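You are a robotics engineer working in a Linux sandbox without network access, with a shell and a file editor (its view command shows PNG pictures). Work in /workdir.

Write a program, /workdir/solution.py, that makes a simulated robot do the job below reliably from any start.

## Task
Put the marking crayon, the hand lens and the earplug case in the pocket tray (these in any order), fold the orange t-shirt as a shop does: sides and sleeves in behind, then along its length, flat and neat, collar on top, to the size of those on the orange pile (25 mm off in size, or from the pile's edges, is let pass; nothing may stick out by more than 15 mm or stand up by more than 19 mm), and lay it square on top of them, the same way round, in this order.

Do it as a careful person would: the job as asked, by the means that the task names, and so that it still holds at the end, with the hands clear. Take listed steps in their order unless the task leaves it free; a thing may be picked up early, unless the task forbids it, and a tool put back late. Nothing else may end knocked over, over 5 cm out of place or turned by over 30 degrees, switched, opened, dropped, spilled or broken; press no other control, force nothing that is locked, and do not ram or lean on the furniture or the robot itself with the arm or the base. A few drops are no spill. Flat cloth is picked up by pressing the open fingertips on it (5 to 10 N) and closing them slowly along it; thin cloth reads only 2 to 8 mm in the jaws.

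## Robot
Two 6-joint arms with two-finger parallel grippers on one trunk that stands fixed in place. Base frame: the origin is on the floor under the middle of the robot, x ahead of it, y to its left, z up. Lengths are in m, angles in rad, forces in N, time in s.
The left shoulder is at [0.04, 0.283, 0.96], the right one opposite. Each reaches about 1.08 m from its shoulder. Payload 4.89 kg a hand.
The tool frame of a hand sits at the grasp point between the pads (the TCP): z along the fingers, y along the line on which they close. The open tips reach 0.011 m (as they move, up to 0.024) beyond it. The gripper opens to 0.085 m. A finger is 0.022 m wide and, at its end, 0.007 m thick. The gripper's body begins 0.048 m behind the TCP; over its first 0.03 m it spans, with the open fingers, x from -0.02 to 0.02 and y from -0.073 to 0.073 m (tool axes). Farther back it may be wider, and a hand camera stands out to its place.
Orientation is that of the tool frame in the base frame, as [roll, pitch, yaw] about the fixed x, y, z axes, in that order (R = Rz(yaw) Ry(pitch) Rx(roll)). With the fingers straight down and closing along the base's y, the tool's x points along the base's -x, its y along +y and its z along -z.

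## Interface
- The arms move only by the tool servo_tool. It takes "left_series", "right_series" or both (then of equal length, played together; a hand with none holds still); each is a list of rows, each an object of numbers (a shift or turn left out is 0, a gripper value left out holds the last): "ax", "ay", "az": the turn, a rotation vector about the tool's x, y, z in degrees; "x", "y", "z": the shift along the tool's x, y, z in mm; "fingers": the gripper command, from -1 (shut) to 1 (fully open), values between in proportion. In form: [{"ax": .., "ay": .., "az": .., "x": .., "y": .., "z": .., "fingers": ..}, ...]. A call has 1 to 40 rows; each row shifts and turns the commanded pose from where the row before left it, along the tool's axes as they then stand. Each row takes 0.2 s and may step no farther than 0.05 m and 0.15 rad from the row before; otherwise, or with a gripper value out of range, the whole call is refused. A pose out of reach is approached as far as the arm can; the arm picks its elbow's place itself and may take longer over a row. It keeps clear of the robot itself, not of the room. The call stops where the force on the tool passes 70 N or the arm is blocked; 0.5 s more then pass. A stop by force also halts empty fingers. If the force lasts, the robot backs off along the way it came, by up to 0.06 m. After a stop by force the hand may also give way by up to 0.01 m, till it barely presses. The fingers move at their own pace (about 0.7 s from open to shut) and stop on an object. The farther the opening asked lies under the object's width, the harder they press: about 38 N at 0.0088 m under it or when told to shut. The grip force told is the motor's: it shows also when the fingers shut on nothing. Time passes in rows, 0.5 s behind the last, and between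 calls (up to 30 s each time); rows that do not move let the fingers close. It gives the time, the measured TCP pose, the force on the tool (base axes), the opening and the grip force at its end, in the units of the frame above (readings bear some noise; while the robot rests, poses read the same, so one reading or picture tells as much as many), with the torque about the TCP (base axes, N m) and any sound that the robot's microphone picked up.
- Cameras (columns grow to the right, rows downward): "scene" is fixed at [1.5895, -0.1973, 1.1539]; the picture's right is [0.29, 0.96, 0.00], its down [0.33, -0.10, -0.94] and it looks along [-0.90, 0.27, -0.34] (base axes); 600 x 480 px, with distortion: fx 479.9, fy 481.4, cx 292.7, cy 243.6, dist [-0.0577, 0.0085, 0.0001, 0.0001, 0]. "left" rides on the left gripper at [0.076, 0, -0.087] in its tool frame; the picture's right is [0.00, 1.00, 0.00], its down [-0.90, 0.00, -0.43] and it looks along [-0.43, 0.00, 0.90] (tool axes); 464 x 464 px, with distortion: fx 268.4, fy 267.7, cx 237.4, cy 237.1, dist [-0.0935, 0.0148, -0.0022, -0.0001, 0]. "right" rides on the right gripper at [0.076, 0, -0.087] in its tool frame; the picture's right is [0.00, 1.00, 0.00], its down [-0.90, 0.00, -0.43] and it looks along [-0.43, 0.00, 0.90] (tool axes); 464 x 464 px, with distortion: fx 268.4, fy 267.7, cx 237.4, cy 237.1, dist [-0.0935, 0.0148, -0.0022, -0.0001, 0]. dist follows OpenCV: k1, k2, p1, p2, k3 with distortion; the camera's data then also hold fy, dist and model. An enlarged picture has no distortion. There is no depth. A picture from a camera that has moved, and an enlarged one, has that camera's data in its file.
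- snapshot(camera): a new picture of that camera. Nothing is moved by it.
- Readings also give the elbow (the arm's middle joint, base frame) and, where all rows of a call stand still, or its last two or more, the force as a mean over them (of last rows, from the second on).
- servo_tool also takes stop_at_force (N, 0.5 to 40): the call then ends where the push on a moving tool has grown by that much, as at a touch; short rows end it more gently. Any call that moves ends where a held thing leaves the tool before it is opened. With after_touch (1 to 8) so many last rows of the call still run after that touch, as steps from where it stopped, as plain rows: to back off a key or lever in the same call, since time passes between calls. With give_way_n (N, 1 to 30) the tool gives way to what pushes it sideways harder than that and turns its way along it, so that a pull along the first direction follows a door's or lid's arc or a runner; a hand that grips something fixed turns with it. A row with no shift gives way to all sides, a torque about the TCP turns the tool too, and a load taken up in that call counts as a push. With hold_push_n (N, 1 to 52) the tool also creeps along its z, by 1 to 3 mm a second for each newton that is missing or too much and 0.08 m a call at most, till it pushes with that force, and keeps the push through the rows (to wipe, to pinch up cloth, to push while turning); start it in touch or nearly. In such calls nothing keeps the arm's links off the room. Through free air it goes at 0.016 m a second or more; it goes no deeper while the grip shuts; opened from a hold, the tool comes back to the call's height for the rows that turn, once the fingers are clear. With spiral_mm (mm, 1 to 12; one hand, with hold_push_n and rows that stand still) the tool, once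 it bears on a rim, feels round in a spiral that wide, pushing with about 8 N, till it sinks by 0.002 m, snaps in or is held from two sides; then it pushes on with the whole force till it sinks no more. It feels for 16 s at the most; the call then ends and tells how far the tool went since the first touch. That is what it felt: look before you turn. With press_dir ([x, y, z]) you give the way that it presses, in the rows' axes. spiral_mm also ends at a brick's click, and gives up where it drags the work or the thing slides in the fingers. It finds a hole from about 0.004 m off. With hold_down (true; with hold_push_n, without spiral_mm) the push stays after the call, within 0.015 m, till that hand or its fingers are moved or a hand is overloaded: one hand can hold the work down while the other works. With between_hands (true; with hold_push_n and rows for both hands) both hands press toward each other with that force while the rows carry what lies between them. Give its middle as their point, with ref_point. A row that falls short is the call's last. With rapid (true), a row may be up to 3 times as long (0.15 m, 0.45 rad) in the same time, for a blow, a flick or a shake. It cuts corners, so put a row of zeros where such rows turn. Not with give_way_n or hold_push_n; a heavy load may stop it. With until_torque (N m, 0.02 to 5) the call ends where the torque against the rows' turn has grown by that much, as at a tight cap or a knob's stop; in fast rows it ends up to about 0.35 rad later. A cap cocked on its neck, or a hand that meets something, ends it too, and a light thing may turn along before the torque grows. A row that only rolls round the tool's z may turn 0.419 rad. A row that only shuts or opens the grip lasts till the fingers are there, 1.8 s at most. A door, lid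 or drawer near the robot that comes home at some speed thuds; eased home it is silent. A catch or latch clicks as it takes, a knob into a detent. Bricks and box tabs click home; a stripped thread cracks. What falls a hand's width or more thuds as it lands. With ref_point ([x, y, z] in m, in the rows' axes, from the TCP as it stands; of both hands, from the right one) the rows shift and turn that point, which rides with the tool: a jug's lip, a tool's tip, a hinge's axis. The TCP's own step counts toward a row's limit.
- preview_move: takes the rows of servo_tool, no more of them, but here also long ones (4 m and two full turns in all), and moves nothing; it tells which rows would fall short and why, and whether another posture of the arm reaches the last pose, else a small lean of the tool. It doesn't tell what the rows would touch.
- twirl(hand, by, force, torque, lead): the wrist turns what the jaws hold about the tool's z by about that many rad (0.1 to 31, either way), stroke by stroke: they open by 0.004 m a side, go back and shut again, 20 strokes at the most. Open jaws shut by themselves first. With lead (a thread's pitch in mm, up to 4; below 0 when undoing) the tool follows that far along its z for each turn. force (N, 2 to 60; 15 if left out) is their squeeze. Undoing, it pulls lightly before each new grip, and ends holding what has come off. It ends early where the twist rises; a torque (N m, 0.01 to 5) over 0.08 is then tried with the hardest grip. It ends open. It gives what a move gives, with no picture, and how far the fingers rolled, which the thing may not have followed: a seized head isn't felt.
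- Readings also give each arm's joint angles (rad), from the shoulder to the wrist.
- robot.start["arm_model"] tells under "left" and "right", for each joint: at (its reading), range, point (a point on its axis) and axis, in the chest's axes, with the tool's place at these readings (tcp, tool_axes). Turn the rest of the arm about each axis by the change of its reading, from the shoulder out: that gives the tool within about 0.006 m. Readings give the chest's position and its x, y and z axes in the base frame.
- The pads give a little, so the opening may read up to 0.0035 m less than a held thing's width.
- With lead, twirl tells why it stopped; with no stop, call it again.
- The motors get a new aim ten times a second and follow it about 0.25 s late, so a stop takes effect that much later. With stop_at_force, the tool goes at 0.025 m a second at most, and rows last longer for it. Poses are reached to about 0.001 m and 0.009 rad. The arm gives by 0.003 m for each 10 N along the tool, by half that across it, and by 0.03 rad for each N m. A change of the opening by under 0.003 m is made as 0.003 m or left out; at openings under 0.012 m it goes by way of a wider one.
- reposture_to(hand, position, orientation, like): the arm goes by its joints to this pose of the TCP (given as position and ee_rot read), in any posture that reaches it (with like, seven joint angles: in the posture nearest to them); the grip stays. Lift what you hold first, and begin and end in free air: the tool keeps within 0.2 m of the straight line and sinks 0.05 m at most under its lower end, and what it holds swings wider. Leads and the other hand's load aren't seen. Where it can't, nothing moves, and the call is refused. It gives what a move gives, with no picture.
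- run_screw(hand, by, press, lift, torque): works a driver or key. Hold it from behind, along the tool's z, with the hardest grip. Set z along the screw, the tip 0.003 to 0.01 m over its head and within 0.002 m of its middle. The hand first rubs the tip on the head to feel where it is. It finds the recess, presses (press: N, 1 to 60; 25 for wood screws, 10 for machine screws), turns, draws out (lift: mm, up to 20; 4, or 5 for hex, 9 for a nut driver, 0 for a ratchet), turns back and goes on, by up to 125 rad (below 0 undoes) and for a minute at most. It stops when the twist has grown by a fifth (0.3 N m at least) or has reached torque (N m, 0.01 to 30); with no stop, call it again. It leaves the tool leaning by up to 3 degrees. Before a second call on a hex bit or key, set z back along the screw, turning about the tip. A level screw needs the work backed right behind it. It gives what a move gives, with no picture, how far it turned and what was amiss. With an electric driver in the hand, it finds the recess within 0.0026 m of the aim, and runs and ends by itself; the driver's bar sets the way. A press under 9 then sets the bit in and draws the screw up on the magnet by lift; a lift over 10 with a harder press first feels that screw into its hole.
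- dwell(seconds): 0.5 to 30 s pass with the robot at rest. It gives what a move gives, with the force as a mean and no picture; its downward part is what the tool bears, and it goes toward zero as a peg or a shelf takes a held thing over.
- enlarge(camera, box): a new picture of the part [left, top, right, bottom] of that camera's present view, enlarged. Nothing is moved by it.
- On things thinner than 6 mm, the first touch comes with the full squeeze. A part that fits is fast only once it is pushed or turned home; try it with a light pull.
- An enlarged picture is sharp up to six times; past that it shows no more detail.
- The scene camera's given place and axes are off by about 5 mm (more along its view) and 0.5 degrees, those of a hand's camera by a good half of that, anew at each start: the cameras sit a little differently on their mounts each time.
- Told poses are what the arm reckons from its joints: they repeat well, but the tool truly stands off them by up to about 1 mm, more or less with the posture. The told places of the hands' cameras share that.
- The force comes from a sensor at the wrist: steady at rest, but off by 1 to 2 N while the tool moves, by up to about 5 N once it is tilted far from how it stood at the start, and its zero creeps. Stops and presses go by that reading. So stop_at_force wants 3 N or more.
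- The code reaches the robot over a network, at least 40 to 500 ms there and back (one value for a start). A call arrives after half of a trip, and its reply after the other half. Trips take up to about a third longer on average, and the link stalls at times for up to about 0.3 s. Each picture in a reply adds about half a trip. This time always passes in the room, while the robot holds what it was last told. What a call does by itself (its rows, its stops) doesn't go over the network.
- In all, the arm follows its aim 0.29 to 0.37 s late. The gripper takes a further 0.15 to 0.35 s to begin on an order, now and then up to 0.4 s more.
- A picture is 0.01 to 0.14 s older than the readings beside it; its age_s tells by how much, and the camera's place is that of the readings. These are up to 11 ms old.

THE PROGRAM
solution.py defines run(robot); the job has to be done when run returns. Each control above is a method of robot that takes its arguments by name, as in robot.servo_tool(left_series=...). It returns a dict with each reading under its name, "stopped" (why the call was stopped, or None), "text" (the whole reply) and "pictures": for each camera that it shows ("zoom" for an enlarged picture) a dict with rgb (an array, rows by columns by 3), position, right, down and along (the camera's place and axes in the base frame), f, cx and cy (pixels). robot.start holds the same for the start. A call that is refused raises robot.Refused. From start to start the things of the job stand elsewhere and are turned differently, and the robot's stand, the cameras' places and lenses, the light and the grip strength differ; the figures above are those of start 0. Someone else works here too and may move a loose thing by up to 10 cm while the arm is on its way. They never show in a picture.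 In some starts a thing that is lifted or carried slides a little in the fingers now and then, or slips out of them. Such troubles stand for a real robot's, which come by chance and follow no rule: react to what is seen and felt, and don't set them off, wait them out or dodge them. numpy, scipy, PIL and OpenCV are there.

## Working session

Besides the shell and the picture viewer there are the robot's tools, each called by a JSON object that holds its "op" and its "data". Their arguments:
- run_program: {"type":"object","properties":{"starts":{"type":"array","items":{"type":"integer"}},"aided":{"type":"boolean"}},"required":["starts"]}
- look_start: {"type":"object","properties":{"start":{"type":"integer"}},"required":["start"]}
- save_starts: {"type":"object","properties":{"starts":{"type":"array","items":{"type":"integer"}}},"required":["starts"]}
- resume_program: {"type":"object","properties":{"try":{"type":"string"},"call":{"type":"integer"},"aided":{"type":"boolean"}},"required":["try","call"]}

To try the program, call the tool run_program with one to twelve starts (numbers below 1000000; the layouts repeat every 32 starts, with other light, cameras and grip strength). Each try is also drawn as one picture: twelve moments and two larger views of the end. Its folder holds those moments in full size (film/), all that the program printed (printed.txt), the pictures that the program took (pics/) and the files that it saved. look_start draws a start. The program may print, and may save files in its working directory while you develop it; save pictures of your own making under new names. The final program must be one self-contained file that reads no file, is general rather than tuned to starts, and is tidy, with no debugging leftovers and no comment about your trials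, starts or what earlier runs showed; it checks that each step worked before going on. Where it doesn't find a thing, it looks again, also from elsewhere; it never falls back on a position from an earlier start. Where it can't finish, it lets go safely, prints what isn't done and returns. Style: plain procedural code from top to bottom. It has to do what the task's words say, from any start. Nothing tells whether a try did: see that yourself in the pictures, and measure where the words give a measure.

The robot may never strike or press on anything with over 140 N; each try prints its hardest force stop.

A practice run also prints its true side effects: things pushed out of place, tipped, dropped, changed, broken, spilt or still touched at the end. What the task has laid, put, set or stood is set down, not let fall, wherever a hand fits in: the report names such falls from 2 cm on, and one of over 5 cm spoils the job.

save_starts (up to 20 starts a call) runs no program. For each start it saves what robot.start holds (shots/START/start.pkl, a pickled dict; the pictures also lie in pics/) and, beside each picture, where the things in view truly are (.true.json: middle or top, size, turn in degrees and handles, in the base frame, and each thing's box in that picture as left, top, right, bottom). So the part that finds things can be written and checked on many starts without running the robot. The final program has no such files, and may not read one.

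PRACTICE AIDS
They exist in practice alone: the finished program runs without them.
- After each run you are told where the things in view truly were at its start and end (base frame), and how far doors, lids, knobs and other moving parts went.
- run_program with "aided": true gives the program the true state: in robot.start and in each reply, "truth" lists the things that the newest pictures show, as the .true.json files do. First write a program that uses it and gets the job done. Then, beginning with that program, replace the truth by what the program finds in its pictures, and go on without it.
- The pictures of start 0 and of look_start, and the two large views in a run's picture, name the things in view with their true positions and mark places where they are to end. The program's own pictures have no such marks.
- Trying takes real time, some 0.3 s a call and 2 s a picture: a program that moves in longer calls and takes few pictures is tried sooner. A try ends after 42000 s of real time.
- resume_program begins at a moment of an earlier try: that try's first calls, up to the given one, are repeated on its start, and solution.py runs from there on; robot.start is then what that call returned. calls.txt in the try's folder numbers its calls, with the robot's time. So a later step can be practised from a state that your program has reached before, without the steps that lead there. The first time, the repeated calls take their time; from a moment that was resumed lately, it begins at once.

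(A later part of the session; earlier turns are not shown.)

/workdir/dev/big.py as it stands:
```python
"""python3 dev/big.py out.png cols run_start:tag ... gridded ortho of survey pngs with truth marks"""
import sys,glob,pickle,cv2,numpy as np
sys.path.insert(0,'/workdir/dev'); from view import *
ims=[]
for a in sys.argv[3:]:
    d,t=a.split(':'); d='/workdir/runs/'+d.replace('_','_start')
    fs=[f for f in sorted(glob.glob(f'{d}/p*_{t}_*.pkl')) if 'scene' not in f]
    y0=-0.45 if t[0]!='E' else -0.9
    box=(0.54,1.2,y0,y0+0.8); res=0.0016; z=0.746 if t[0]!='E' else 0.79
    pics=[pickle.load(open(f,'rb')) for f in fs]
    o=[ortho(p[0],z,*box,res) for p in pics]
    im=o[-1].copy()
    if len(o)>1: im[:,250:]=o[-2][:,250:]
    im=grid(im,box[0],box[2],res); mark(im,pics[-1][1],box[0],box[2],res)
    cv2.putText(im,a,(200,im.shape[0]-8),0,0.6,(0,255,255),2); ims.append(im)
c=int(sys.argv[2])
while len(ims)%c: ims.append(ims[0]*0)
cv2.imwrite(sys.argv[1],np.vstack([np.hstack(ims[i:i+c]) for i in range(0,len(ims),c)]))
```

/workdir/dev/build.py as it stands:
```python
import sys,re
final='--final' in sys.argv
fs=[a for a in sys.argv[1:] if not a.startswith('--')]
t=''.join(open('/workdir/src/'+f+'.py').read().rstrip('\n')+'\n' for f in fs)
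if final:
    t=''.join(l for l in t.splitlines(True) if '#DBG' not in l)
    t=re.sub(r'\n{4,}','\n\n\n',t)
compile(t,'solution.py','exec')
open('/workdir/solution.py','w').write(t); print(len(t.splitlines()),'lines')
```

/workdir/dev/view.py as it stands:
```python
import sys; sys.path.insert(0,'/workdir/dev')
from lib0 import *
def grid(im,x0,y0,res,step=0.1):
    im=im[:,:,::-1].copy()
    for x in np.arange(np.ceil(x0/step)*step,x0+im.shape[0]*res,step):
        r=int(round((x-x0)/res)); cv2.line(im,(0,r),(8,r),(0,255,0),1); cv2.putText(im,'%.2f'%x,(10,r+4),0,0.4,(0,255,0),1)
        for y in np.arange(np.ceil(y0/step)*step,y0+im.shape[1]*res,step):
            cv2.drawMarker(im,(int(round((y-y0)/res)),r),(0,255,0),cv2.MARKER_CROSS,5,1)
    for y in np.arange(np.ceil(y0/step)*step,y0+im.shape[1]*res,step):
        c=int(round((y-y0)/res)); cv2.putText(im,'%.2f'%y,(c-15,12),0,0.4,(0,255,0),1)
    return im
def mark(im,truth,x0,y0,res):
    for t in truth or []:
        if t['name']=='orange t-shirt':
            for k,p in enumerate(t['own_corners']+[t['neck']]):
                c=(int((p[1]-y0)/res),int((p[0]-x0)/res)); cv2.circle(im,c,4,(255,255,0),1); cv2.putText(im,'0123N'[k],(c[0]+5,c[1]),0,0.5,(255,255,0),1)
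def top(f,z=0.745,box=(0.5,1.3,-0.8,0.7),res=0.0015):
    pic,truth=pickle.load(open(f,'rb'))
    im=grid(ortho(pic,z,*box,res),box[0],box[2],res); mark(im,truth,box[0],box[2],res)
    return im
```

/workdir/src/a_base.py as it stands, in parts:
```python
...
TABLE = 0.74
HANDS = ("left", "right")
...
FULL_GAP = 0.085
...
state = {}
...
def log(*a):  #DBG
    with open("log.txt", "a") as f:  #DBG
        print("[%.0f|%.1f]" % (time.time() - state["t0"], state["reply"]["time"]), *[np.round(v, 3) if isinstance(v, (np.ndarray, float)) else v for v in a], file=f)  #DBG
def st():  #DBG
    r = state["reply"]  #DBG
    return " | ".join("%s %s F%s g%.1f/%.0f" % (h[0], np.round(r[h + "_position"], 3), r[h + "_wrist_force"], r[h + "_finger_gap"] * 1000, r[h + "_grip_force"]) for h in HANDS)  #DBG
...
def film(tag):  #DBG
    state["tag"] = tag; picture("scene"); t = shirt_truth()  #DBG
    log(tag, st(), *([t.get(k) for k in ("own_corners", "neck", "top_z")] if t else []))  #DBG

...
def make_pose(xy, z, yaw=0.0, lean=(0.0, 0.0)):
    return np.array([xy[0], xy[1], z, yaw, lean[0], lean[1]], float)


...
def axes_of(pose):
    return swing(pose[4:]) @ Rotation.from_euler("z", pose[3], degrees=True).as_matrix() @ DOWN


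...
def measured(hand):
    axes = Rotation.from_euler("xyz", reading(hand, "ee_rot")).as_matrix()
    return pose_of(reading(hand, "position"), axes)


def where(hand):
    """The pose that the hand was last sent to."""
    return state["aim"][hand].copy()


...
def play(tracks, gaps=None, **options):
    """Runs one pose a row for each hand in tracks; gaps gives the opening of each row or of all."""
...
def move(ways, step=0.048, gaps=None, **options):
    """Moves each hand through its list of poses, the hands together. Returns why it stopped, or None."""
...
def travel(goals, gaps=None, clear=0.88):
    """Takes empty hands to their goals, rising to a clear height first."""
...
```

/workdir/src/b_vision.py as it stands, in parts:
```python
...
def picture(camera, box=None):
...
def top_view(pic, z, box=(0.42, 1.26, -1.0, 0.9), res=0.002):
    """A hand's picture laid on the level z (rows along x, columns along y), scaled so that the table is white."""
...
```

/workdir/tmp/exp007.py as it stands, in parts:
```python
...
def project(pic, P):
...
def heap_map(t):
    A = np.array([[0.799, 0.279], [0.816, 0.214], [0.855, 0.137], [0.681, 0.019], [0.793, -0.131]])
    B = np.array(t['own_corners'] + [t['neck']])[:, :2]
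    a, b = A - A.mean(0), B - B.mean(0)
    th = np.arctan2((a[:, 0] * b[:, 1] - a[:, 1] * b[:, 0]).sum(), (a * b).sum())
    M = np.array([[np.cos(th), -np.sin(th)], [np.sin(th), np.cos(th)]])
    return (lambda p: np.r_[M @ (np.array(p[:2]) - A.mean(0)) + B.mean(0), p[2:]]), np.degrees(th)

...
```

View /workdir/tmp/a.png

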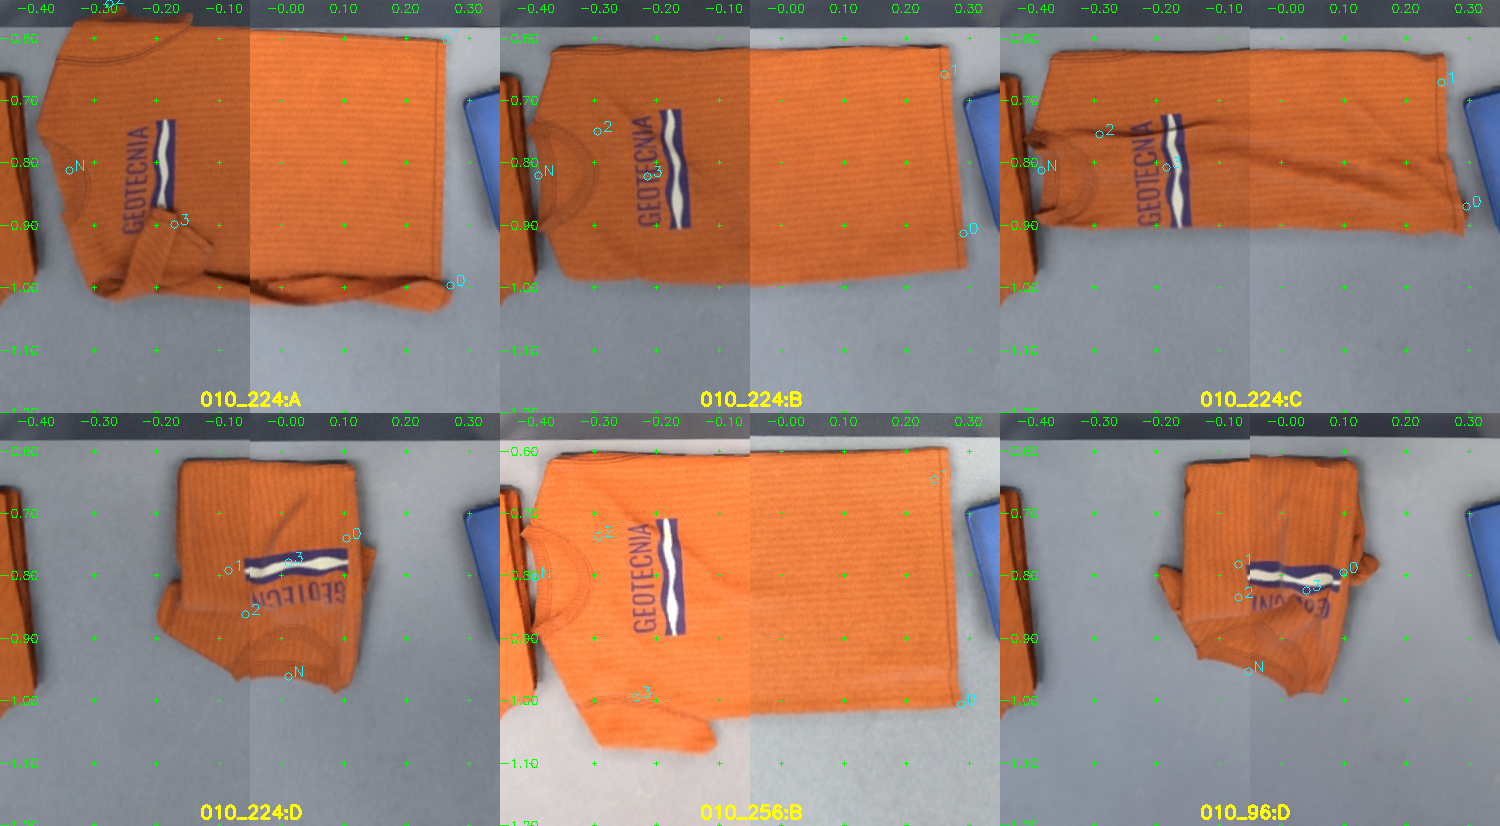

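View /workdir/tmp/b.png

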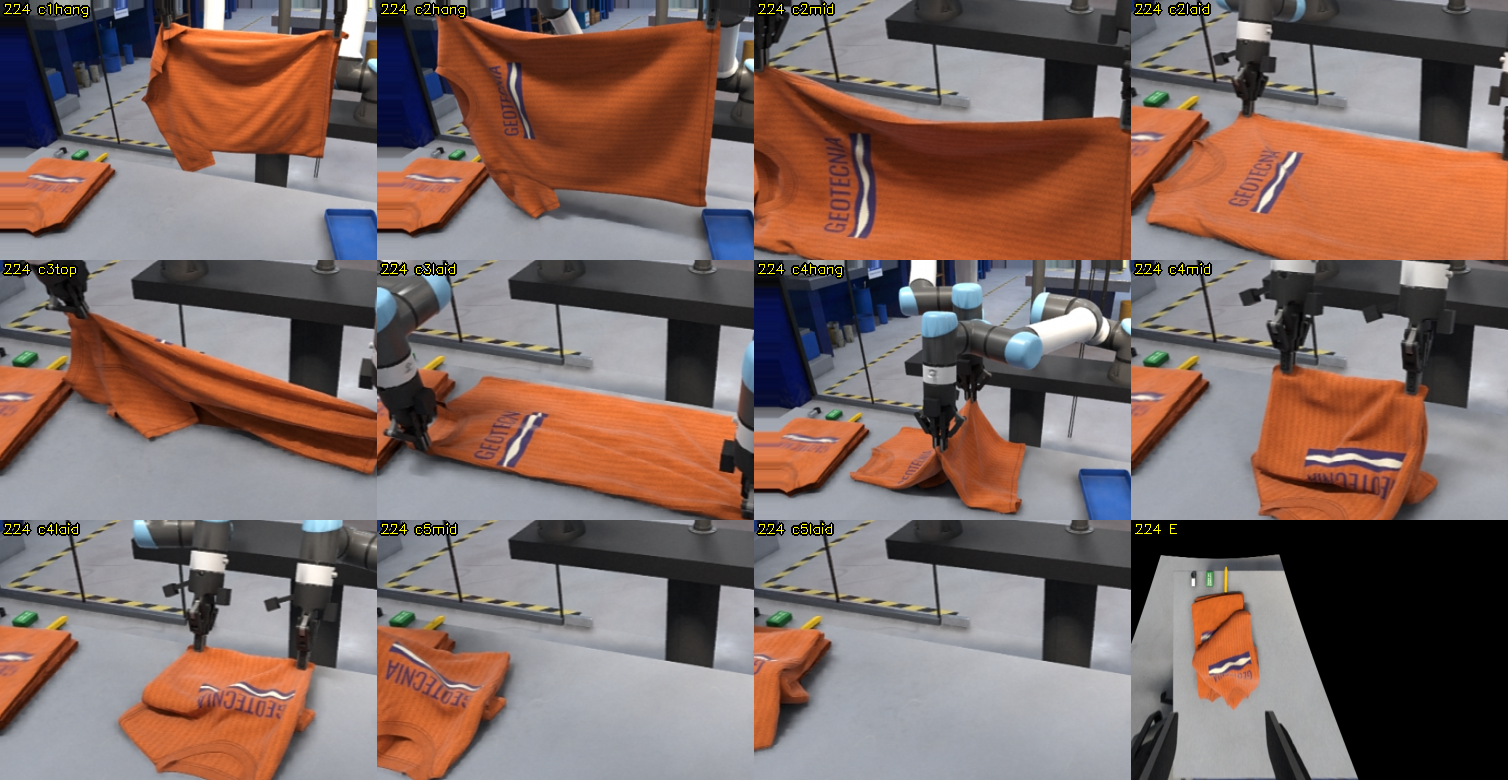

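```bash
cd /workdir
grep -H "STOP" runs/010_start*/log.txt | cut -c6-260; for s in 0 32 64 96 128 160 192 224 256 288 320 352; do echo -n "$s: "; grep -E "held" runs/010_start$s/log.txt | sed -E 's/.*held l \[[^]]*\] F\[[^]]*\] (g[0-9.\/]+) \| r \[[^]]*\] F\[[^]]*\] (g[0-9.\/]+)/\1 \2;/' | tr '\n' ' '; echo; done; grep -E "down|shut|line" runs/010_start160/log.txt | head -4 | cut -c1-200;  grep -E "down|shut|line" runs/010_start128/log.txt | cut -c1-200; sed -n 1,200p runs/010_start224/calls.txt | grep -i -v "snapshot$\|servo_tool$" | head -5 | cut -c1-300
python3 dev/sheet.py 010 tmp/b.png c1hang,c2hang,c4top,c4laid,D0 32,64,256,288,320 200
```

```text
010_start160/log.txt:[1415|74.3] STOP stopped in row 6 (right hand): the held thing left the tool; the commanded pose is now the measured one l [0.699 0.241 0.786] F[-0.2, -0.6, -1.2] g3.2/37 | r [ 0.585 -0.3    0.786] F[-0.2, 0.0, -0.1] g0.0/30
010_start32/log.txt:[2391|127.9] STOP stopped in row 1 (left hand): the arm was blocked (hand on the other arm); the commanded pose is now the measured one l [0.764 0.32  0.867] F[-1.0, -0.7, 3.6] g50.5/0 | r [0.739 0.25  0.88 ] F[1.9, -0.2, -3.7] g49.9/0
010_start352/log.txt:[2775|150.6] STOP stopped in row 3 (left hand): the held thing left the tool; the commanded pose is now the measured one l [ 0.695 -0.065  0.878] F[0.9, -0.7, 0.3] g85.1/0 | r [ 0.904 -0.133  0.877] F[-0.3, 0.0, 0.4] g85.1/0
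010_start64/log.txt:[2123|105.0] STOP stopped in row 5 (left hand): the force on the tool passed its limit at 73 N (the readings are from after the stop) (han l [ 0.946 -0.048  0.868] F[1.2, 1.3, 1.0] g3.6/0 | r [ 0.949 -0.104  0.862] F[-0.5, -2.1, -0.2] 
010_start64/log.txt:[2131|107.3] STOP stopped in row 4 (left hand): the arm was blocked (hand on the other arm); the commanded pose is now the measured one l [ 0.904 -0.062  0.891] F[0.7, -0.1, 2.0] g0.0/0 | r [ 0.892 -0.123  0.885] F[1.1, -0.9, 0.7] g0.0
0: g4.5/38 g5.9/16; g3.6/14 g2.5/38; g4.5/5 g3.1/38; g5.9/11 g3.6/38; g85.1/0 g2.8/6; 
32: g4.7/29 g7.7/18; g3.7/29 g0.0/24; g0.0/22 g0.0/23; g0.0/23 g0.0/23; g85.3/0 g0.0/24; 
64: g4.7/44 g6.5/27; g3.1/42 g3.1/44; g0.0/36 g0.0/35; g0.0/35 g0.0/35; 
96: g4.8/21 g7.6/21; g2.9/21 g4.8/21; g4.0/20 g3.6/13; g7.2/20 g6.7/12; g85.2/0 g3.2/21; 
128: g4.8/28 g7.5/19; g4.5/28 g3.9/4; g3.9/28 g3.6/27; g7.2/20 g7.2/13; g85.2/0 g0.0/23; 
160: g4.9/36 g5.5/37; [1415|74.3] STOP stopped in row 6 (right hand): the held thing left the tool; the commanded pose is now the measured one l [0.699 0.241 0.786] F[-0.2, -0.6, -1.2] g3.2/37 | r [ 0.585 -0.3    0.786] F[-0.2, 0.0, -0.1] g0.0/30 g3.2/37 g0.0/30; g0.0/30 g0.0/30; g0.0/26 g0.0/29; g85.3/0 g0.0/30; 
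192: g4.8/32 g7.6/18; g3.7/31 g4.4/5; g3.2/32 g4.4/7; g6.0/16 g6.4/23; g84.9/0 g0.0/26; 
224: g4.8/32 g6.7/20; g2.9/32 g3.5/32; g3.2/32 g3.5/29; g7.0/20 g6.7/12; g84.8/0 g9.0/31; 
256: g4.4/42 g4.8/42; g4.8/9 g4.4/7; g3.5/42 g4.0/42; g5.3/42 g6.8/32; 
288: g4.3/38 g5.1/38; g4.1/38 g2.4/38; g2.7/38 g4.1/5; g6.7/16 g4.1/38; g85.3/0 g3.2/38; 
320: g4.8/27 g7.6/15; g4.4/4 g4.0/3; g3.2/27 g4.0/27; g7.2/18 g6.8/27; g85.2/0 g0.0/22; 
352: g5.0/33 g7.3/21; g2.6/33 g4.3/5; g3.6/33 g4.3/11; g0.0/26 g0.0/27; [2775|150.6] STOP stopped in row 3 (left hand): the held thing left the tool; the commanded pose is now the measured one l [ 0.695 -0.065  0.878] F[0.9, -0.7, 0.3] g85.1/0 | r [ 0.904 -0.133  0.877] F[-0.3, 0.0, 0.4] g85.1/0 g85.1/0 g0.0/27; 
[1086|60.1] near line 168.043 -0.573 [0.7   0.241] [ 0.585 -0.3  ]
[1141|66.9] down l [0.7   0.241 0.762] F[-1.0, -0.8, 5.9] g60.9/2 | r [ 0.585 -0.3    0.761] F[-1.0, 0.2, 4.0] g60.3/0
[1358|72.7] shut l [0.7   0.241 0.767] F[-0.1, 0.8, 6.1] g5.2/6 | r [ 0.585 -0.3    0.767] F[0.7, 0.9, 5.2] g2.3/36
[1837|88.9] far line 188.531 -0.657 [0.901 0.327] [0.935 0.1  ]
[1126|66.4] near line 175.553 -0.568 [0.651 0.252] [ 0.606 -0.335]
[1196|73.9] down l [0.652 0.252 0.764] F[-1.5, 0.2, 12.0] g40.8/2 | r [ 0.607 -0.335  0.764] F[-1.1, 0.2, 10.8] g40.8/1
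[1401|79.9] shut l [0.653 0.251 0.766] F[-0.5, -0.2, 17.2] g6.9/6 | r [ 0.608 -0.335  0.766] F[0.7, 0.1, 15.5] g4.8/7
[1936|99.9] far line 183.662 -0.622 [0.889 0.272] [ 0.928 -0.341]
[2025|107.7] down l [0.89  0.271 0.764] F[0.0, 1.3, 11.3] g40.8/2 | r [ 0.929 -0.342  0.764] F[-2.5, 0.7, 13.0] g40.8/2
[2248|113.6] shut l [0.89  0.271 0.766] F[-1.2, 0.0, 14.5] g4.5/28 | r [ 0.93  -0.342  0.766] F[-1.2, 0.2, 15.4] g6.0/6
[2663|129.2] hem line 92.71 -0.414 [ 0.86  -0.008] [ 0.662 -0.017]
[2725|136.1] down l [ 0.86  -0.008  0.767] F[-0.7, 0.8, 4.2] g50.4/0 | r [ 0.661 -0.017  0.766] F[-0.1, 0.7, 2.7] g50.4/0
[2968|142.1] shut l [ 0.861 -0.008  0.77 ] F[-0.4, 1.5, 8.0] g8.1/13 | r [ 0.661 -0.017  0.768] F[0.3, 1.7, 6.6] g7.5/14
[3557|168.9] down l [0.5   0.599 1.079] F[0.4, 0.8, -0.3] g85.2/0 | r [ 0.742 -0.163  0.771] F[-0.1, -0.5, 0.8] g50.4/0
[3597|170.7] shut l [0.5   0.599 1.079] F[0.3, 0.6, -0.3] g85.2/0 | r [ 0.742 -0.164  0.771] F[-0.5, -0.4, 1.2] g2.1/28
```

View /workdir/tmp/b.png

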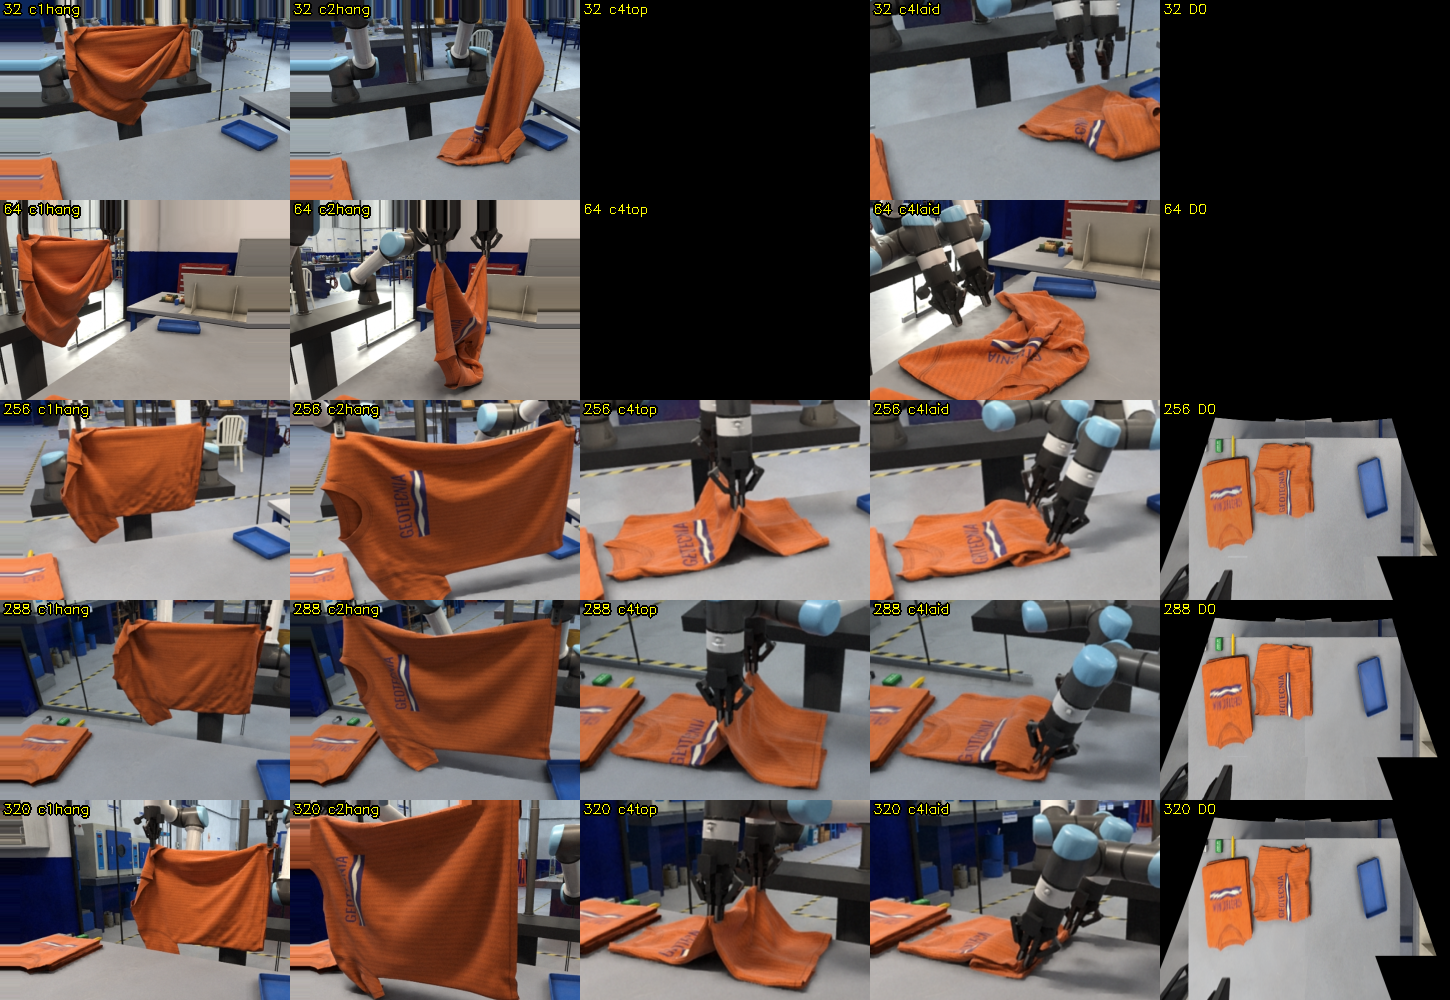

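```bash
cd /workdir; python3 - <<'E'
import sys; sys.path.insert(0,'dev')
from view import *
ims=[]
for s in (1,14,22):
    pic,truth=pickle.load(open(f'runs/007_start{s}/heap.pkl','rb'))
    t=[x for x in truth if x['name']=='orange t-shirt'][0]
    hm,th=heap_map(t)
    x0,y0,res=0.6,-0.28,0.0008
    X,Y=np.meshgrid(np.arange(x0,0.92,res),np.arange(y0,0.33,res),indexing='ij')
    o=hm((0,0)); ex=hm((1,0))-o; ey=hm((0,1))-o
    P=np.stack([o[0]+X*ex[0]+Y*ey[0],o[1]+X*ex[1]+Y*ey[1],np.full_like(X,0.75)],-1)
    uv=project(pic,P).astype(np.float32)
    im=grid(cv2.remap(pic['rgb'],uv[...,0],uv[...,1],cv2.INTER_CUBIC),x0,y0,res,0.05)
    for k,p in enumerate([(0.799,0.279),(0.816,0.214),(0.855,0.137),(0.681,0.019),(0.803,0.255),(0.715,-0.14)]):
        c=(int((p[1]-y0)/res),int((p[0]-x0)/res)); cv2.circle(im,c,4,(255,255,0),1); cv2.putText(im,'0123LR'[k],(c[0]+5,c[1]),0,0.5,(255,255,0),1)
    ims.append(im)
g=[cv2.resize(cv2.imread(f'runs/007_start{s}/gl.png'),(400,400)) for s in (1,)]
a=np.hstack(ims[:2]); b=np.hstack([ims[2],g[0],np.zeros((400,a.shape[1]-ims[2].shape[1]-400,3),np.uint8)]) if ims[2].shape[0]==400 else np.hstack([ims[2],ims[2]*0])
cv2.imwrite('tmp/a.png',np.vstack([a,b]))
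E
for s in 0 32 64 96; do grep c1hang runs/010_start$s/log.txt | cut -c1-330; done
```

```text
[699|44.2] c1hang l [0.441 0.244 1.2  ] F[0.2, -1.0, -0.6] g4.5/37 | r [ 0.44  -0.282  1.199] F[0.1, 1.1, -0.1] g4.5/38 [[0.444, 0.279, 1.177], [0.376, 0.252, 0.785], [0.369, -0.273, 0.655], [0.398, -0.198, 1.074]] [0.474, -0.332, 0.986] 1.194
[746|47.0] c1hang l [0.441 0.244 1.201] F[0.1, -4.8, -0.1] g4.7/29 | r [ 0.439 -0.279  1.2  ] F[-0.4, 4.2, -0.9] g4.7/29 [[0.45, 0.273, 1.176], [0.454, 0.23, 1.131], [0.38, -0.079, 0.709], [0.403, -0.167, 1.109]] [0.467, -0.317, 0.979] 1.199
[503|42.7] c1hang l [0.44  0.242 1.2  ] F[0.1, -4.3, -0.7] g4.4/44 | r [ 0.439 -0.279  1.201] F[0.0, 3.9, -0.7] g4.4/44 [[0.447, 0.273, 1.174], [0.448, 0.227, 1.13], [0.361, -0.089, 0.717], [0.401, -0.168, 1.104]] [0.462, -0.323, 0.989] 1.196
[503|44.5] c1hang l [0.44  0.245 1.201] F[0.2, -10.4, 0.2] g4.8/20 | r [ 0.439 -0.276  1.201] F[0.8, 9.3, -0.6] g6.0/21 [[0.448, 0.276, 1.177], [0.389, 0.213, 0.793], [0.372, -0.259, 0.664], [0.41, -0.157, 1.11]] [0.492, -0.29, 0.993] 1.2
```

View /workdir/tmp/a.png

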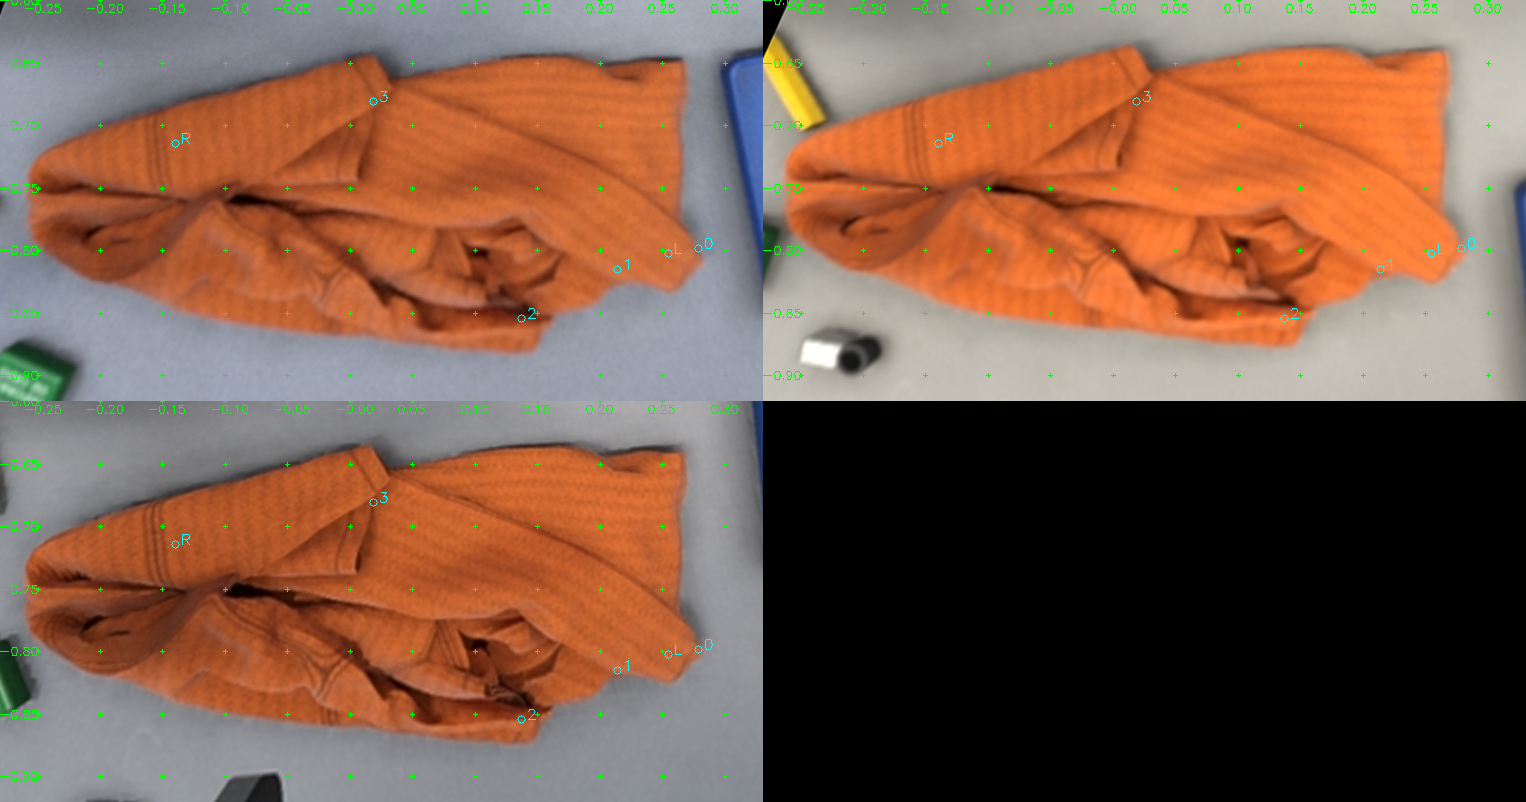

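```bash
cd /workdir; cat > src/x2.py <<'E'


def rows_to(hand, poses):
    before, rows = where(hand), []
    for pose in poses:
        axes = axes_of(before)
        shift = axes.T @ (pose[:3] - before[:3]) * 1000
        turn = Rotation.from_matrix(axes.T @ axes_of(pose)).as_rotvec(degrees=True)
        rows.append({k: float(v) for k, v in zip(("x", "y", "z", "ax", "ay", "az"), np.r_[shift, turn])}); before = pose
    return rows


def run(robot):
    state.update(robot=robot, reply=robot.start, t0=time.time())
    state["aim"] = {h: measured(h) for h in HANDS}
    v = int(os.getcwd().split("start")[-1]) // 32
    if v < 2:
        far, near = ("left", "right") if v == 0 else ("right", "left")
        for y in ((-0.08, 0.1) if v == 0 else (-0.05, -0.35)):
            for z, fl, nl in ((0.86, 0, 0), (0.86, 0, 15), (0.86, 12, 15), (0.86, 12, 25), (1.15, 28, 25), (1.15, 28, 38)):
                if v == 1 and z > 1: continue
                a = make_pose((0.87, y), z, 0, (fl, 0)); b = make_pose((0.56, y), z, 0, (nl, 0))
                move({far: [a], near: [b]}, 0.1, rapid=True, gaps={h: 0.04 for h in HANDS}); move({far: [a], near: [b]})
                r = robot.preview_move(**{near + "_series": rows_to(near, [b + [0.01 * k, 0, 0, 0, 0, 0] for k in range(1, 21)])})
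                log(far, y, z, fl, nl, np.round(where(far), 2), r["text"][:330].replace("\n", " "))
        return
    def look(tag):
        travel({"right": make_pose((0.66, -0.42), 1.22, 0, (12, 0))}); state["tag"] = tag
        view = top_view(picture("right"), TABLE + 0.032); film(tag)
        cv2.imwrite(tag + ".png", np.clip(view["rgb"][..., ::-1] * 170, 0, 255).astype(np.uint8))
        log([(t["centre"], t["yaw"]) for t in state["truth"] if t["name"].startswith("folded") and "centre" in t])
    look("E0")
    if v == 2:
        p = make_pose((0.85, -0.74), 0.757, 90)
        travel({"right": p}, {"right": FULL_GAP}); move({"right": [p + [0, 0.1, 0, 0, 0, 0]]}, 0.015); log("push", st())
        move({"right": [p + [0, 0.08, 0, 0, 0, 0]]}); look("E1")
        p = make_pose((0.85, -0.30), 0.757, 90)
        travel({"right": p}); move({"right": [p + [0, -0.1, 0, 0, 0, 0]]}, 0.015); log("push", st())
        move({"right": [p + [0, -0.08, 0, 0, 0, 0]]}); look("E2")
    else:
        for k, (n, d) in enumerate(((8, (-0.05, 0)), (20, (0.05, 0)))):
            p = make_pose((0.85 - 0.05 * k, -0.54), 0.795, 0)
            travel({"right": p}, {"right": FULL_GAP}); play({"right": [where("right")] * 5}, hold_push_n=n); log("press", st())
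            move({"right": [where("right") + np.r_[d, 0, 0, 0, 0]]}, 0.01, hold_push_n=n); log("drag", st()); look("E%d" % (k + 1))
E
python3 dev/build.py a_base b_vision x2
```

```text
437 lines
```

{"op": "run_program", "data": {"starts": [0,32,64,128], "aided": true}}

```text
start 0: the program ran to its end; ended at 27 s after 36 calls; force stops 0; side effects: none; picture: runs/011_start0/film.png
truly, at the start (base frame, m): marking crayon middle [0.669, -0.332, 0.748], turned -85.0 degrees; pocket tray top [0.783, 0.384, 0.744], turned -75.0 degrees; hand lens middle [0.999, -0.247, 0.749], turned -101.0 degrees; earplug case middle [0.82, -0.288, 0.75], turned -13.0 degrees; orange t-shirt middle [0.755, 0.019, 0.758], its own corners (two of the hem, then the upper outer ends) [[0.799, 0.279, 0.742], [0.816, 0.214, 0.742], [0.855, 0.137, 0.773], [0.681, 0.019, 0.768]], the middle of its top edge [0.793, -0.131, 0.755], 28% lying open; pocket tray middle [0.783, 0.384, 0.755], turned -75.0 degrees
truly, at the end (base frame, m): marking crayon middle [0.669, -0.332, 0.748], turned -85.0 degrees; pocket tray top [0.783, 0.384, 0.744], turned -75.0 degrees; hand lens middle [0.999, -0.247, 0.749], turned -101.0 degrees; earplug case middle [0.82, -0.288, 0.75], turned -13.0 degrees; orange t-shirt middle [0.755, 0.019, 0.758], its own corners (two of the hem, then the upper outer ends) [[0.799, 0.279, 0.742], [0.816, 0.214, 0.742], [0.855, 0.137, 0.773], [0.681, 0.019, 0.768]], the middle of its top edge [0.793, -0.131, 0.755], 28% lying open

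start 32: the program ran to its end; ended at 21 s after 24 calls; force stops 0; side effects: none; picture: runs/011_start32/film.png
truly, at the start (base frame, m): marking crayon middle [0.669, -0.332, 0.748], turned -85.0 degrees; pocket tray top [0.783, 0.383, 0.744], turned -75.0 degrees; hand lens middle [0.999, -0.248, 0.749], turned -101.0 degrees; earplug case middle [0.82, -0.289, 0.75], turned -13.0 degrees; orange t-shirt middle [0.755, 0.018, 0.758], its own corners (two of the hem, then the upper outer ends) [[0.799, 0.279, 0.742], [0.816, 0.213, 0.742], [0.855, 0.137, 0.773], [0.681, 0.019, 0.768]], the middle of its top edge [0.793, -0.131, 0.755], 28% lying open; folded orange t-shirt middle [0.849, -0.543, 0.769], turned -82.0 degrees; folded orange t-shirt middle [0.852, -0.531, 0.749], turned -85.0 degrees
truly, at the end (base frame, m): marking crayon middle [0.669, -0.332, 0.748], turned -85.0 degrees; pocket tray top [0.783, 0.383, 0.744], turned -75.0 degrees; hand lens middle [0.999, -0.248, 0.749], turned -101.0 degrees; earplug case middle [0.82, -0.289, 0.75], turned -13.0 degrees; orange t-shirt middle [0.755, 0.018, 0.758], its own corners (two of the hem, then the upper outer ends) [[0.799, 0.279, 0.742], [0.816, 0.213, 0.742], [0.855, 0.137, 0.773], [0.681, 0.019, 0.768]], the middle of its top edge [0.793, -0.131, 0.755], 28% lying open; folded orange t-shirt middle [0.849, -0.543, 0.769], turned -82.0 degrees; folded orange t-shirt middle [0.852, -0.531, 0.749], turned -85.0 degrees

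start 64: the program ran to its end; ended at 24 s after 16 calls; force stops 2, the hardest at 73 N; side effects: none; picture: runs/011_start64/film.png
truly, at the start (base frame, m): marking crayon middle [0.669, -0.332, 0.748], turned -85.0 degrees; pocket tray top [0.783, 0.383, 0.744], turned -75.0 degrees; hand lens middle [0.999, -0.248, 0.749], turned -101.0 degrees; earplug case middle [0.82, -0.289, 0.75], turned -13.0 degrees; orange t-shirt middle [0.755, 0.018, 0.758], its own corners (two of the hem, then the upper outer ends) [[0.799, 0.279, 0.742], [0.816, 0.213, 0.742], [0.855, 0.137, 0.773], [0.681, 0.019, 0.768]], the middle of its top edge [0.793, -0.131, 0.755], 28% lying open; pocket tray middle [0.783, 0.383, 0.755], turned -75.0 degrees
truly, at the end (base frame, m): marking crayon middle [0.669, -0.332, 0.748], turned -85.0 degrees; pocket tray top [0.783, 0.383, 0.744], turned -75.0 degrees; hand lens middle [0.999, -0.248, 0.749], turned -101.0 degrees; earplug case middle [0.837, -0.336, 0.75], turned -10.0 degrees; orange t-shirt middle [0.755, 0.018, 0.758], its own corners (two of the hem, then the upper outer ends) [[0.799, 0.279, 0.742], [0.816, 0.213, 0.742], [0.855, 0.137, 0.773], [0.681, 0.019, 0.768]], the middle of its top edge [0.793, -0.131, 0.755], 28% lying open; pocket tray middle [0.783, 0.383, 0.755], turned -75.0 degrees

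start 128: the program ran to its end; ended at 28 s after 16 calls; force stops 0; side effects: none; picture: runs/011_start128/film.png
truly, at the start (base frame, m): marking crayon middle [0.669, -0.332, 0.748], turned -85.0 degrees; pocket tray top [0.783, 0.383, 0.744], turned -75.0 degrees; hand lens middle [0.999, -0.248, 0.749], turned -101.0 degrees; earplug case middle [0.82, -0.289, 0.75], turned -13.0 degrees; orange t-shirt middle [0.755, 0.018, 0.758], its own corners (two of the hem, then the upper outer ends) [[0.799, 0.279, 0.742], [0.816, 0.213, 0.742], [0.855, 0.137, 0.773], [0.681, 0.019, 0.768]], the middle of its top edge [0.793, -0.131, 0.755], 28% lying open; folded orange t-shirt middle [0.849, -0.543, 0.769], turned -82.0 degrees; folded orange t-shirt middle [0.852, -0.531, 0.749], turned -85.0 degrees; pocket tray middle [0.783, 0.383, 0.755], turned -75.0 degrees
truly, at the end (base frame, m): marking crayon middle [0.669, -0.332, 0.748], turned -85.0 degrees; pocket tray top [0.783, 0.383, 0.744], turned -75.0 degrees; hand lens middle [0.999, -0.248, 0.749], turned -101.0 degrees; earplug case middle [0.82, -0.289, 0.75], turned -13.0 degrees; orange t-shirt middle [0.755, 0.018, 0.758], its own corners (two of the hem, then the upper outer ends) [[0.799, 0.279, 0.742], [0.816, 0.213, 0.742], [0.855, 0.137, 0.773], [0.681, 0.019, 0.768]], the middle of its top edge [0.793, -0.131, 0.755], 28% lying open; pocket tray middle [0.783, 0.383, 0.755], turned -75.0 degrees
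```

```bash
cd /workdir; cat runs/011_start{0,32}/log.txt | grep -v "^left_\|^right_" | cut -c1-420; cat runs/011_start{64,128}/log.txt | sed 's/\[\[.*//' | cut -c1-200;  python3 dev/sheet.py 011 tmp/b.png E0,E1,E2 64,128 300
```

```text
[3|2.5] SHORT left [ 0.87 -0.08  0.86  0.    0.    0.  ] [ 0.844 -0.047  0.876  0.023  0.115 -0.091] time: 2.5
[4|3.4] SHORT left [ 0.87 -0.08  0.86  0.    0.    0.  ] [ 0.844 -0.048  0.875 -0.034  0.286 -0.206] time: 3.4
[4|3.4] left -0.08 0.86 0 0 [ 0.84 -0.05  0.88 -0.03  0.29 -0.21] right hand would fall short: row 16, 17, 18, 19, 20 (row 16: the arm would meet the other arm; short by 0.01 m and 0.0 rad; no clear posture reaches the last pose from here; it does with the tool turned by [0.192, 0.192, 0.0] rad about the base axes)
[5|4.4] SHORT left [ 0.87 -0.08  0.86  0.    0.    0.  ] [ 0.845 -0.05   0.874 -0.025  0.516 -0.321] time: 4.4
[6|5.3] SHORT left [ 0.87 -0.08  0.86  0.    0.    0.  ] [ 0.845 -0.051  0.872  0.032  0.63  -0.435] time: 5.3
[7|5.3] left -0.08 0.86 0 15 [ 0.84 -0.05  0.87  0.03  0.63 -0.43] every row is in reach
[10|7.3] left -0.08 0.86 12 15 [ 0.87 -0.08  0.86 -0.07 12.38  0.19] right hand would fall short: row 15, 16, 17, 18, 19, 20 (row 15: the arm would meet the other arm; short by 0.01 m and 0.0 rad; no clear posture reaches the last pose from here; it does with the tool turned by [0.244, 0.0, 0.07] rad about the base axes)
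[12|9.4] left -0.08 0.86 12 25 [ 0.87 -0.08  0.86  0.02 11.8  -0.08] right hand would fall short: row 19, 20 (row 19: the arm would meet the other arm; short by 0.01 m and 0.0 rad; no clear posture reaches the last pose from here; it does with the tool turned by [0.175, 0.192, 0.087] rad about the base axes)
[14|10.9] SHORT left [ 0.87 -0.08  1.15  0.   28.   -0.  ] [ 0.867 -0.079  1.064 -0.201 23.72  -0.061] time: 10.9
[16|11.8] SHORT left [ 0.87 -0.08  1.15  0.   28.    0.  ] [ 0.866 -0.078  1.075 -0.148 24.407 -0.31 ] time: 11.8
[16|11.8] left -0.08 1.15 28 25 [ 0.87 -0.08  1.07 -0.15 24.41 -0.31] right hand would fall short: row 8, 9, 10, 11, 12, 13, 14, 15, 16, 17, 18, 19, 20 (row 8: the arm would meet the other arm; short by 0.006 m and 0.0 rad; no clear posture reaches the last pose from here)
[18|13.0] SHORT left [ 0.87 -0.08  1.15  0.   28.    0.  ] [ 0.866 -0.078  1.085 -0.086 25.095 -0.498] time: 13.0
[19|13.9] SHORT left [ 0.87 -0.08  1.15  0.   28.    0.  ] [ 0.865 -0.077  1.095 -0.165 25.897 -0.373] time: 13.9
[19|13.9] left -0.08 1.15 28 38 [ 0.86 -0.08  1.1  -0.16 25.9  -0.37] right hand would fall short: row 11, 12, 13, 14, 15, 16, 17, 18, 19, 20 (row 11: the arm would meet the other arm; short by 0.01 m and 0.0 rad; no clear posture reaches the last pose from here; it does with the tool turned by [0.14, -0.192, 0.122] rad about the base axes)
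[23|16.7] left 0.1 0.86 0 0 [ 0.87  0.1   0.86 -0.09  0.11 -0.03] right hand would fall short: row 12, 13, 14, 15, 16, 17, 18, 19, 20 (row 12: the arm would meet the other arm; short by 0.009 m and 0.0 rad; no clear posture reaches the last pose from here; it does with the tool turned by [0.262, 0.0, 0.0] rad about the base axes)
[26|18.6] left 0.1 0.86 0 15 [ 0.87  0.1   0.86  0.43 -0.29  0.2 ] right hand would fall short: row 18, 19, 20 (row 18: the arm would meet the other arm; short by 0.008 m and 0.0 rad; no clear posture reaches the last pose from here; it does with the tool turned by [0.244, 0.0, 0.07] rad about the base axes)
[28|20.4] left 0.1 0.86 12 15 [ 0.87  0.1   0.86 -0.22 11.97 -0.13] right hand would fall short: row 13, 14, 15, 16, 17, 18, 19, 20 (row 13: the arm would meet the other arm; short by 0.01 m and 0.0 rad; no clear posture reaches the last pose from here; it does with the tool turned by [0.244, 0.0, 0.07] rad about the base axes)
[31|22.3] left 0.1 0.86 12 25 [ 0.87  0.1   0.86  0.31 11.98 -0.02] right hand would fall short: row 16, 17, 18, 19, 20 (row 16: the arm would meet the other arm; short by 0.006 m and 0.0 rad; no clear posture reaches the last pose from here; it does with the tool turned by [0.244, 0.0, 0.105] rad about the base axes)
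[34|24.5] left 0.1 1.15 28 25 [ 0.87  0.1   1.15 -0.3  28.02 -0.06] right hand would fall short: row 7, 8, 9, 10, 11, 12, 13, 14, 15, 16, 17, 18, 19, 20 (row 7: the arm would meet the other arm; short by 0.01 m and 0.0 rad; no clear posture reaches the last pose from here; it does with the tool turned by [0.471, 0.0, 0.227] rad about the base axes)
[37|26.5] left 0.1 1.15 28 38 [ 0.87  0.1   1.15  0.23 28.02  0.2 ] right hand would fall short: row 10, 11, 12, 13, 14, 15, 16, 17, 18, 19, 20 (row 10: the arm would meet the other arm; short by 0.008 m and 0.0 rad; no clear posture reaches the last pose from here; it does with the tool turned by [0.419, 0.0, 0.314] rad about the base axes)
[4|3.1] right -0.05 0.86 0 0 [ 0.87 -0.05  0.86 -0.09  0.    0.03] left hand would fall short: row 12, 13, 14, 15, 16, 17, 18, 19, 20 (row 12: the arm would meet the other arm; short by 0.006 m and 0.0 rad; no clear posture reaches the last pose from here; it does with the tool turned by [-0.262, 0.0, 0.0] rad about the base axes)
[8|5.4] right -0.05 0.86 0 15 [ 0.87 -0.05  0.86 -0.09  0.    0.03] left hand would fall short: row 19, 20 (row 19: the arm would meet the other arm; short by 0.01 m and 0.0 rad; no clear posture reaches the last pose from here; it does with the tool turned by [-0.244, 0.0, -0.07] rad about the base axes)
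[10|7.9] right -0.05 0.86 12 15 [ 0.87 -0.05  0.86 -0.18 12.2   0.16] left hand would fall short: row 13, 14, 15, 16, 17, 18, 19, 20 (row 13: the arm would meet the other arm; short by 0.008 m and 0.0 rad; no clear posture reaches the last pose from here; it does with the tool turned by [-0.262, 0.0, -0.07] rad about the base axes)
[13|10.2] right -0.05 0.86 12 25 [ 0.87 -0.05  0.86  0.24 11.8   0.37] left hand would fall short: row 17, 18, 19, 20 (row 17: the arm would meet the other arm; short by 0.009 m and 0.0 rad; no clear posture reaches the last pose from here; it does with the tool turned by [-0.244, 0.0, -0.105] rad about the base axes)
[18|13.7] right -0.35 0.86 0 0 [ 0.87 -0.35  0.86 -0.03 -0.29 -0.09] left hand would fall short: row 1, 2, 3, 4, 5, 6, 7, 8, 9, 10, 11, 12, 13, 14, 15, 16, 17, 18, 19, 20 (row 1: joint 3 at its end (1 is at the shoulder); short by 0.013 m and 0.017 rad; no clear posture reaches the last pose from here)
[22|16.4] right -0.35 0.86 0 15 [ 0.87 -0.35  0.86 -0.02  0.4   0.21] left hand would fall short: row 7, 8, 9, 10, 11, 12, 13, 14, 15, 16, 17, 18, 19, 20 (row 7: joint 3 at its end (1 is at the shoulder); short by 0.005 m and 0.0 rad; no clear posture reaches the last pose from here)
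[25|18.8] right -0.35 0.86 12 15 [ 0.87 -0.35  0.86 -0.03 12.03 -0.1 ] left hand would fall short: row 7, 8, 9, 10, 11, 12, 13, 14, 15, 16, 17, 18, 19, 20 (row 7: joint 3 at its end (1 is at the shoulder); short by 0.006 m and 0.0 rad; no clear posture reaches the last pose from here)
[28|21.1] right -0.35 0.86 12 25 [ 0.87 -0.35  0.86 -0.03 12.03 -0.04] left hand would fall short: row 11, 12, 13, 14, 15, 16, 17, 18, 19, 20 (row 11: joint 3 at its end (1 is at the shoulder); short by 0.007 m and 0.0 rad; no clear posture reaches the last pose from here)
[10|2.5] E0 l [0.518 0.214 1.034] F[-0.3, -0.1, 0.1] g85.3/0 | r [ 0.66 -0.42  1.22] F[-0.5, -0.1, 1.0] g85.3/0 
[10|2.5] []
[18|10.9] push l [0.518 0.214 1.034] F[-0.3, 0.3, 0.6] g85.3/0 | r [ 0.85  -0.64   0.758] F[0.0, -1.3, 1.1] g85.3/0
[26|14.3] E1 l [0.518 0.214 1.034] F[-0.1, 0.3, 0.5] g85.3/0 | r [ 0.661 -0.418  1.22 ] F[0.0, 0.2, -0.2] g85.3/0 
[26|14.3] []
[32|19.5] STOP stopped in row 3 (right hand): the force on the tool passed its limit at 73 N (the readings are from after the stop); th l [0.518 0.214 1.034] F[-0.1, 1.0, 0.2] g85.3/0 | r [ 0.85  -0.3
[32|19.5] push l [0.518 0.214 1.034] F[-0.1, 1.0, 0.2] g85.3/0 | r [ 0.85  -0.304  0.768] F[0.0, -0.6, 4.0] g86.1/1
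[34|20.7] STOP stopped in row 2 (right hand): the force on the tool passed its limit at 70 N (the readings are from after the stop); th l [0.518 0.214 1.034] F[0.1, -0.1, 0.6] g85.3/0 | r [ 0.851 -0.3
[40|23.1] E2 l [0.518 0.214 1.034] F[-0.4, -0.3, 0.9] g85.3/0 | r [ 0.656 -0.421  1.219] F[-0.1, -0.1, 0.5] g85.3/0 
[40|23.1] []
[10|1.5] E0 l [0.59  0.179 0.989] F[0.4, 0.5, 0.6] g85.2/0 | r [ 0.66  -0.419  1.22 ] F[-0.5, -0.3, -1.1] g85.2/0 
[10|1.5] []
[16|9.4] press l [0.59  0.179 0.989] F[0.0, 0.4, 0.3] g85.2/0 | r [ 0.85  -0.54   0.787] F[-2.0, 0.3, 6.4] g85.2/0
[23|11.6] drag l [0.591 0.179 0.989] F[0.1, 0.1, 0.4] g85.2/0 | r [ 0.802 -0.539  0.787] F[4.6, 0.0, 8.3] g85.5/1
[31|13.8] E1 l [0.59  0.179 0.989] F[0.3, 0.4, -0.4] g85.2/0 | r [ 0.66 -0.42  1.22] F[-0.4, 0.0, -1.9] g85.2/0 
[31|13.8] []
[37|19.0] press l [0.59 0.18 0.99] F[0.4, 0.5, -0.1] g85.2/0 | r [ 0.8   -0.54   0.786] F[-5.2, 0.5, 19.1] g85.5/1
[44|21.2] drag l [0.59 0.18 0.99] F[0.4, 0.7, 0.4] g85.2/0 | r [ 0.849 -0.54   0.786] F[-10.7, -0.7, 20.8] g85.5/1
[56|26.4] E2 l [0.591 0.179 0.989] F[0.9, 0.1, -0.3] g85.2/0 | r [ 0.659 -0.42   1.221] F[-0.4, -1.4, -1.6] g85.2/0 
[56|26.4] []
```

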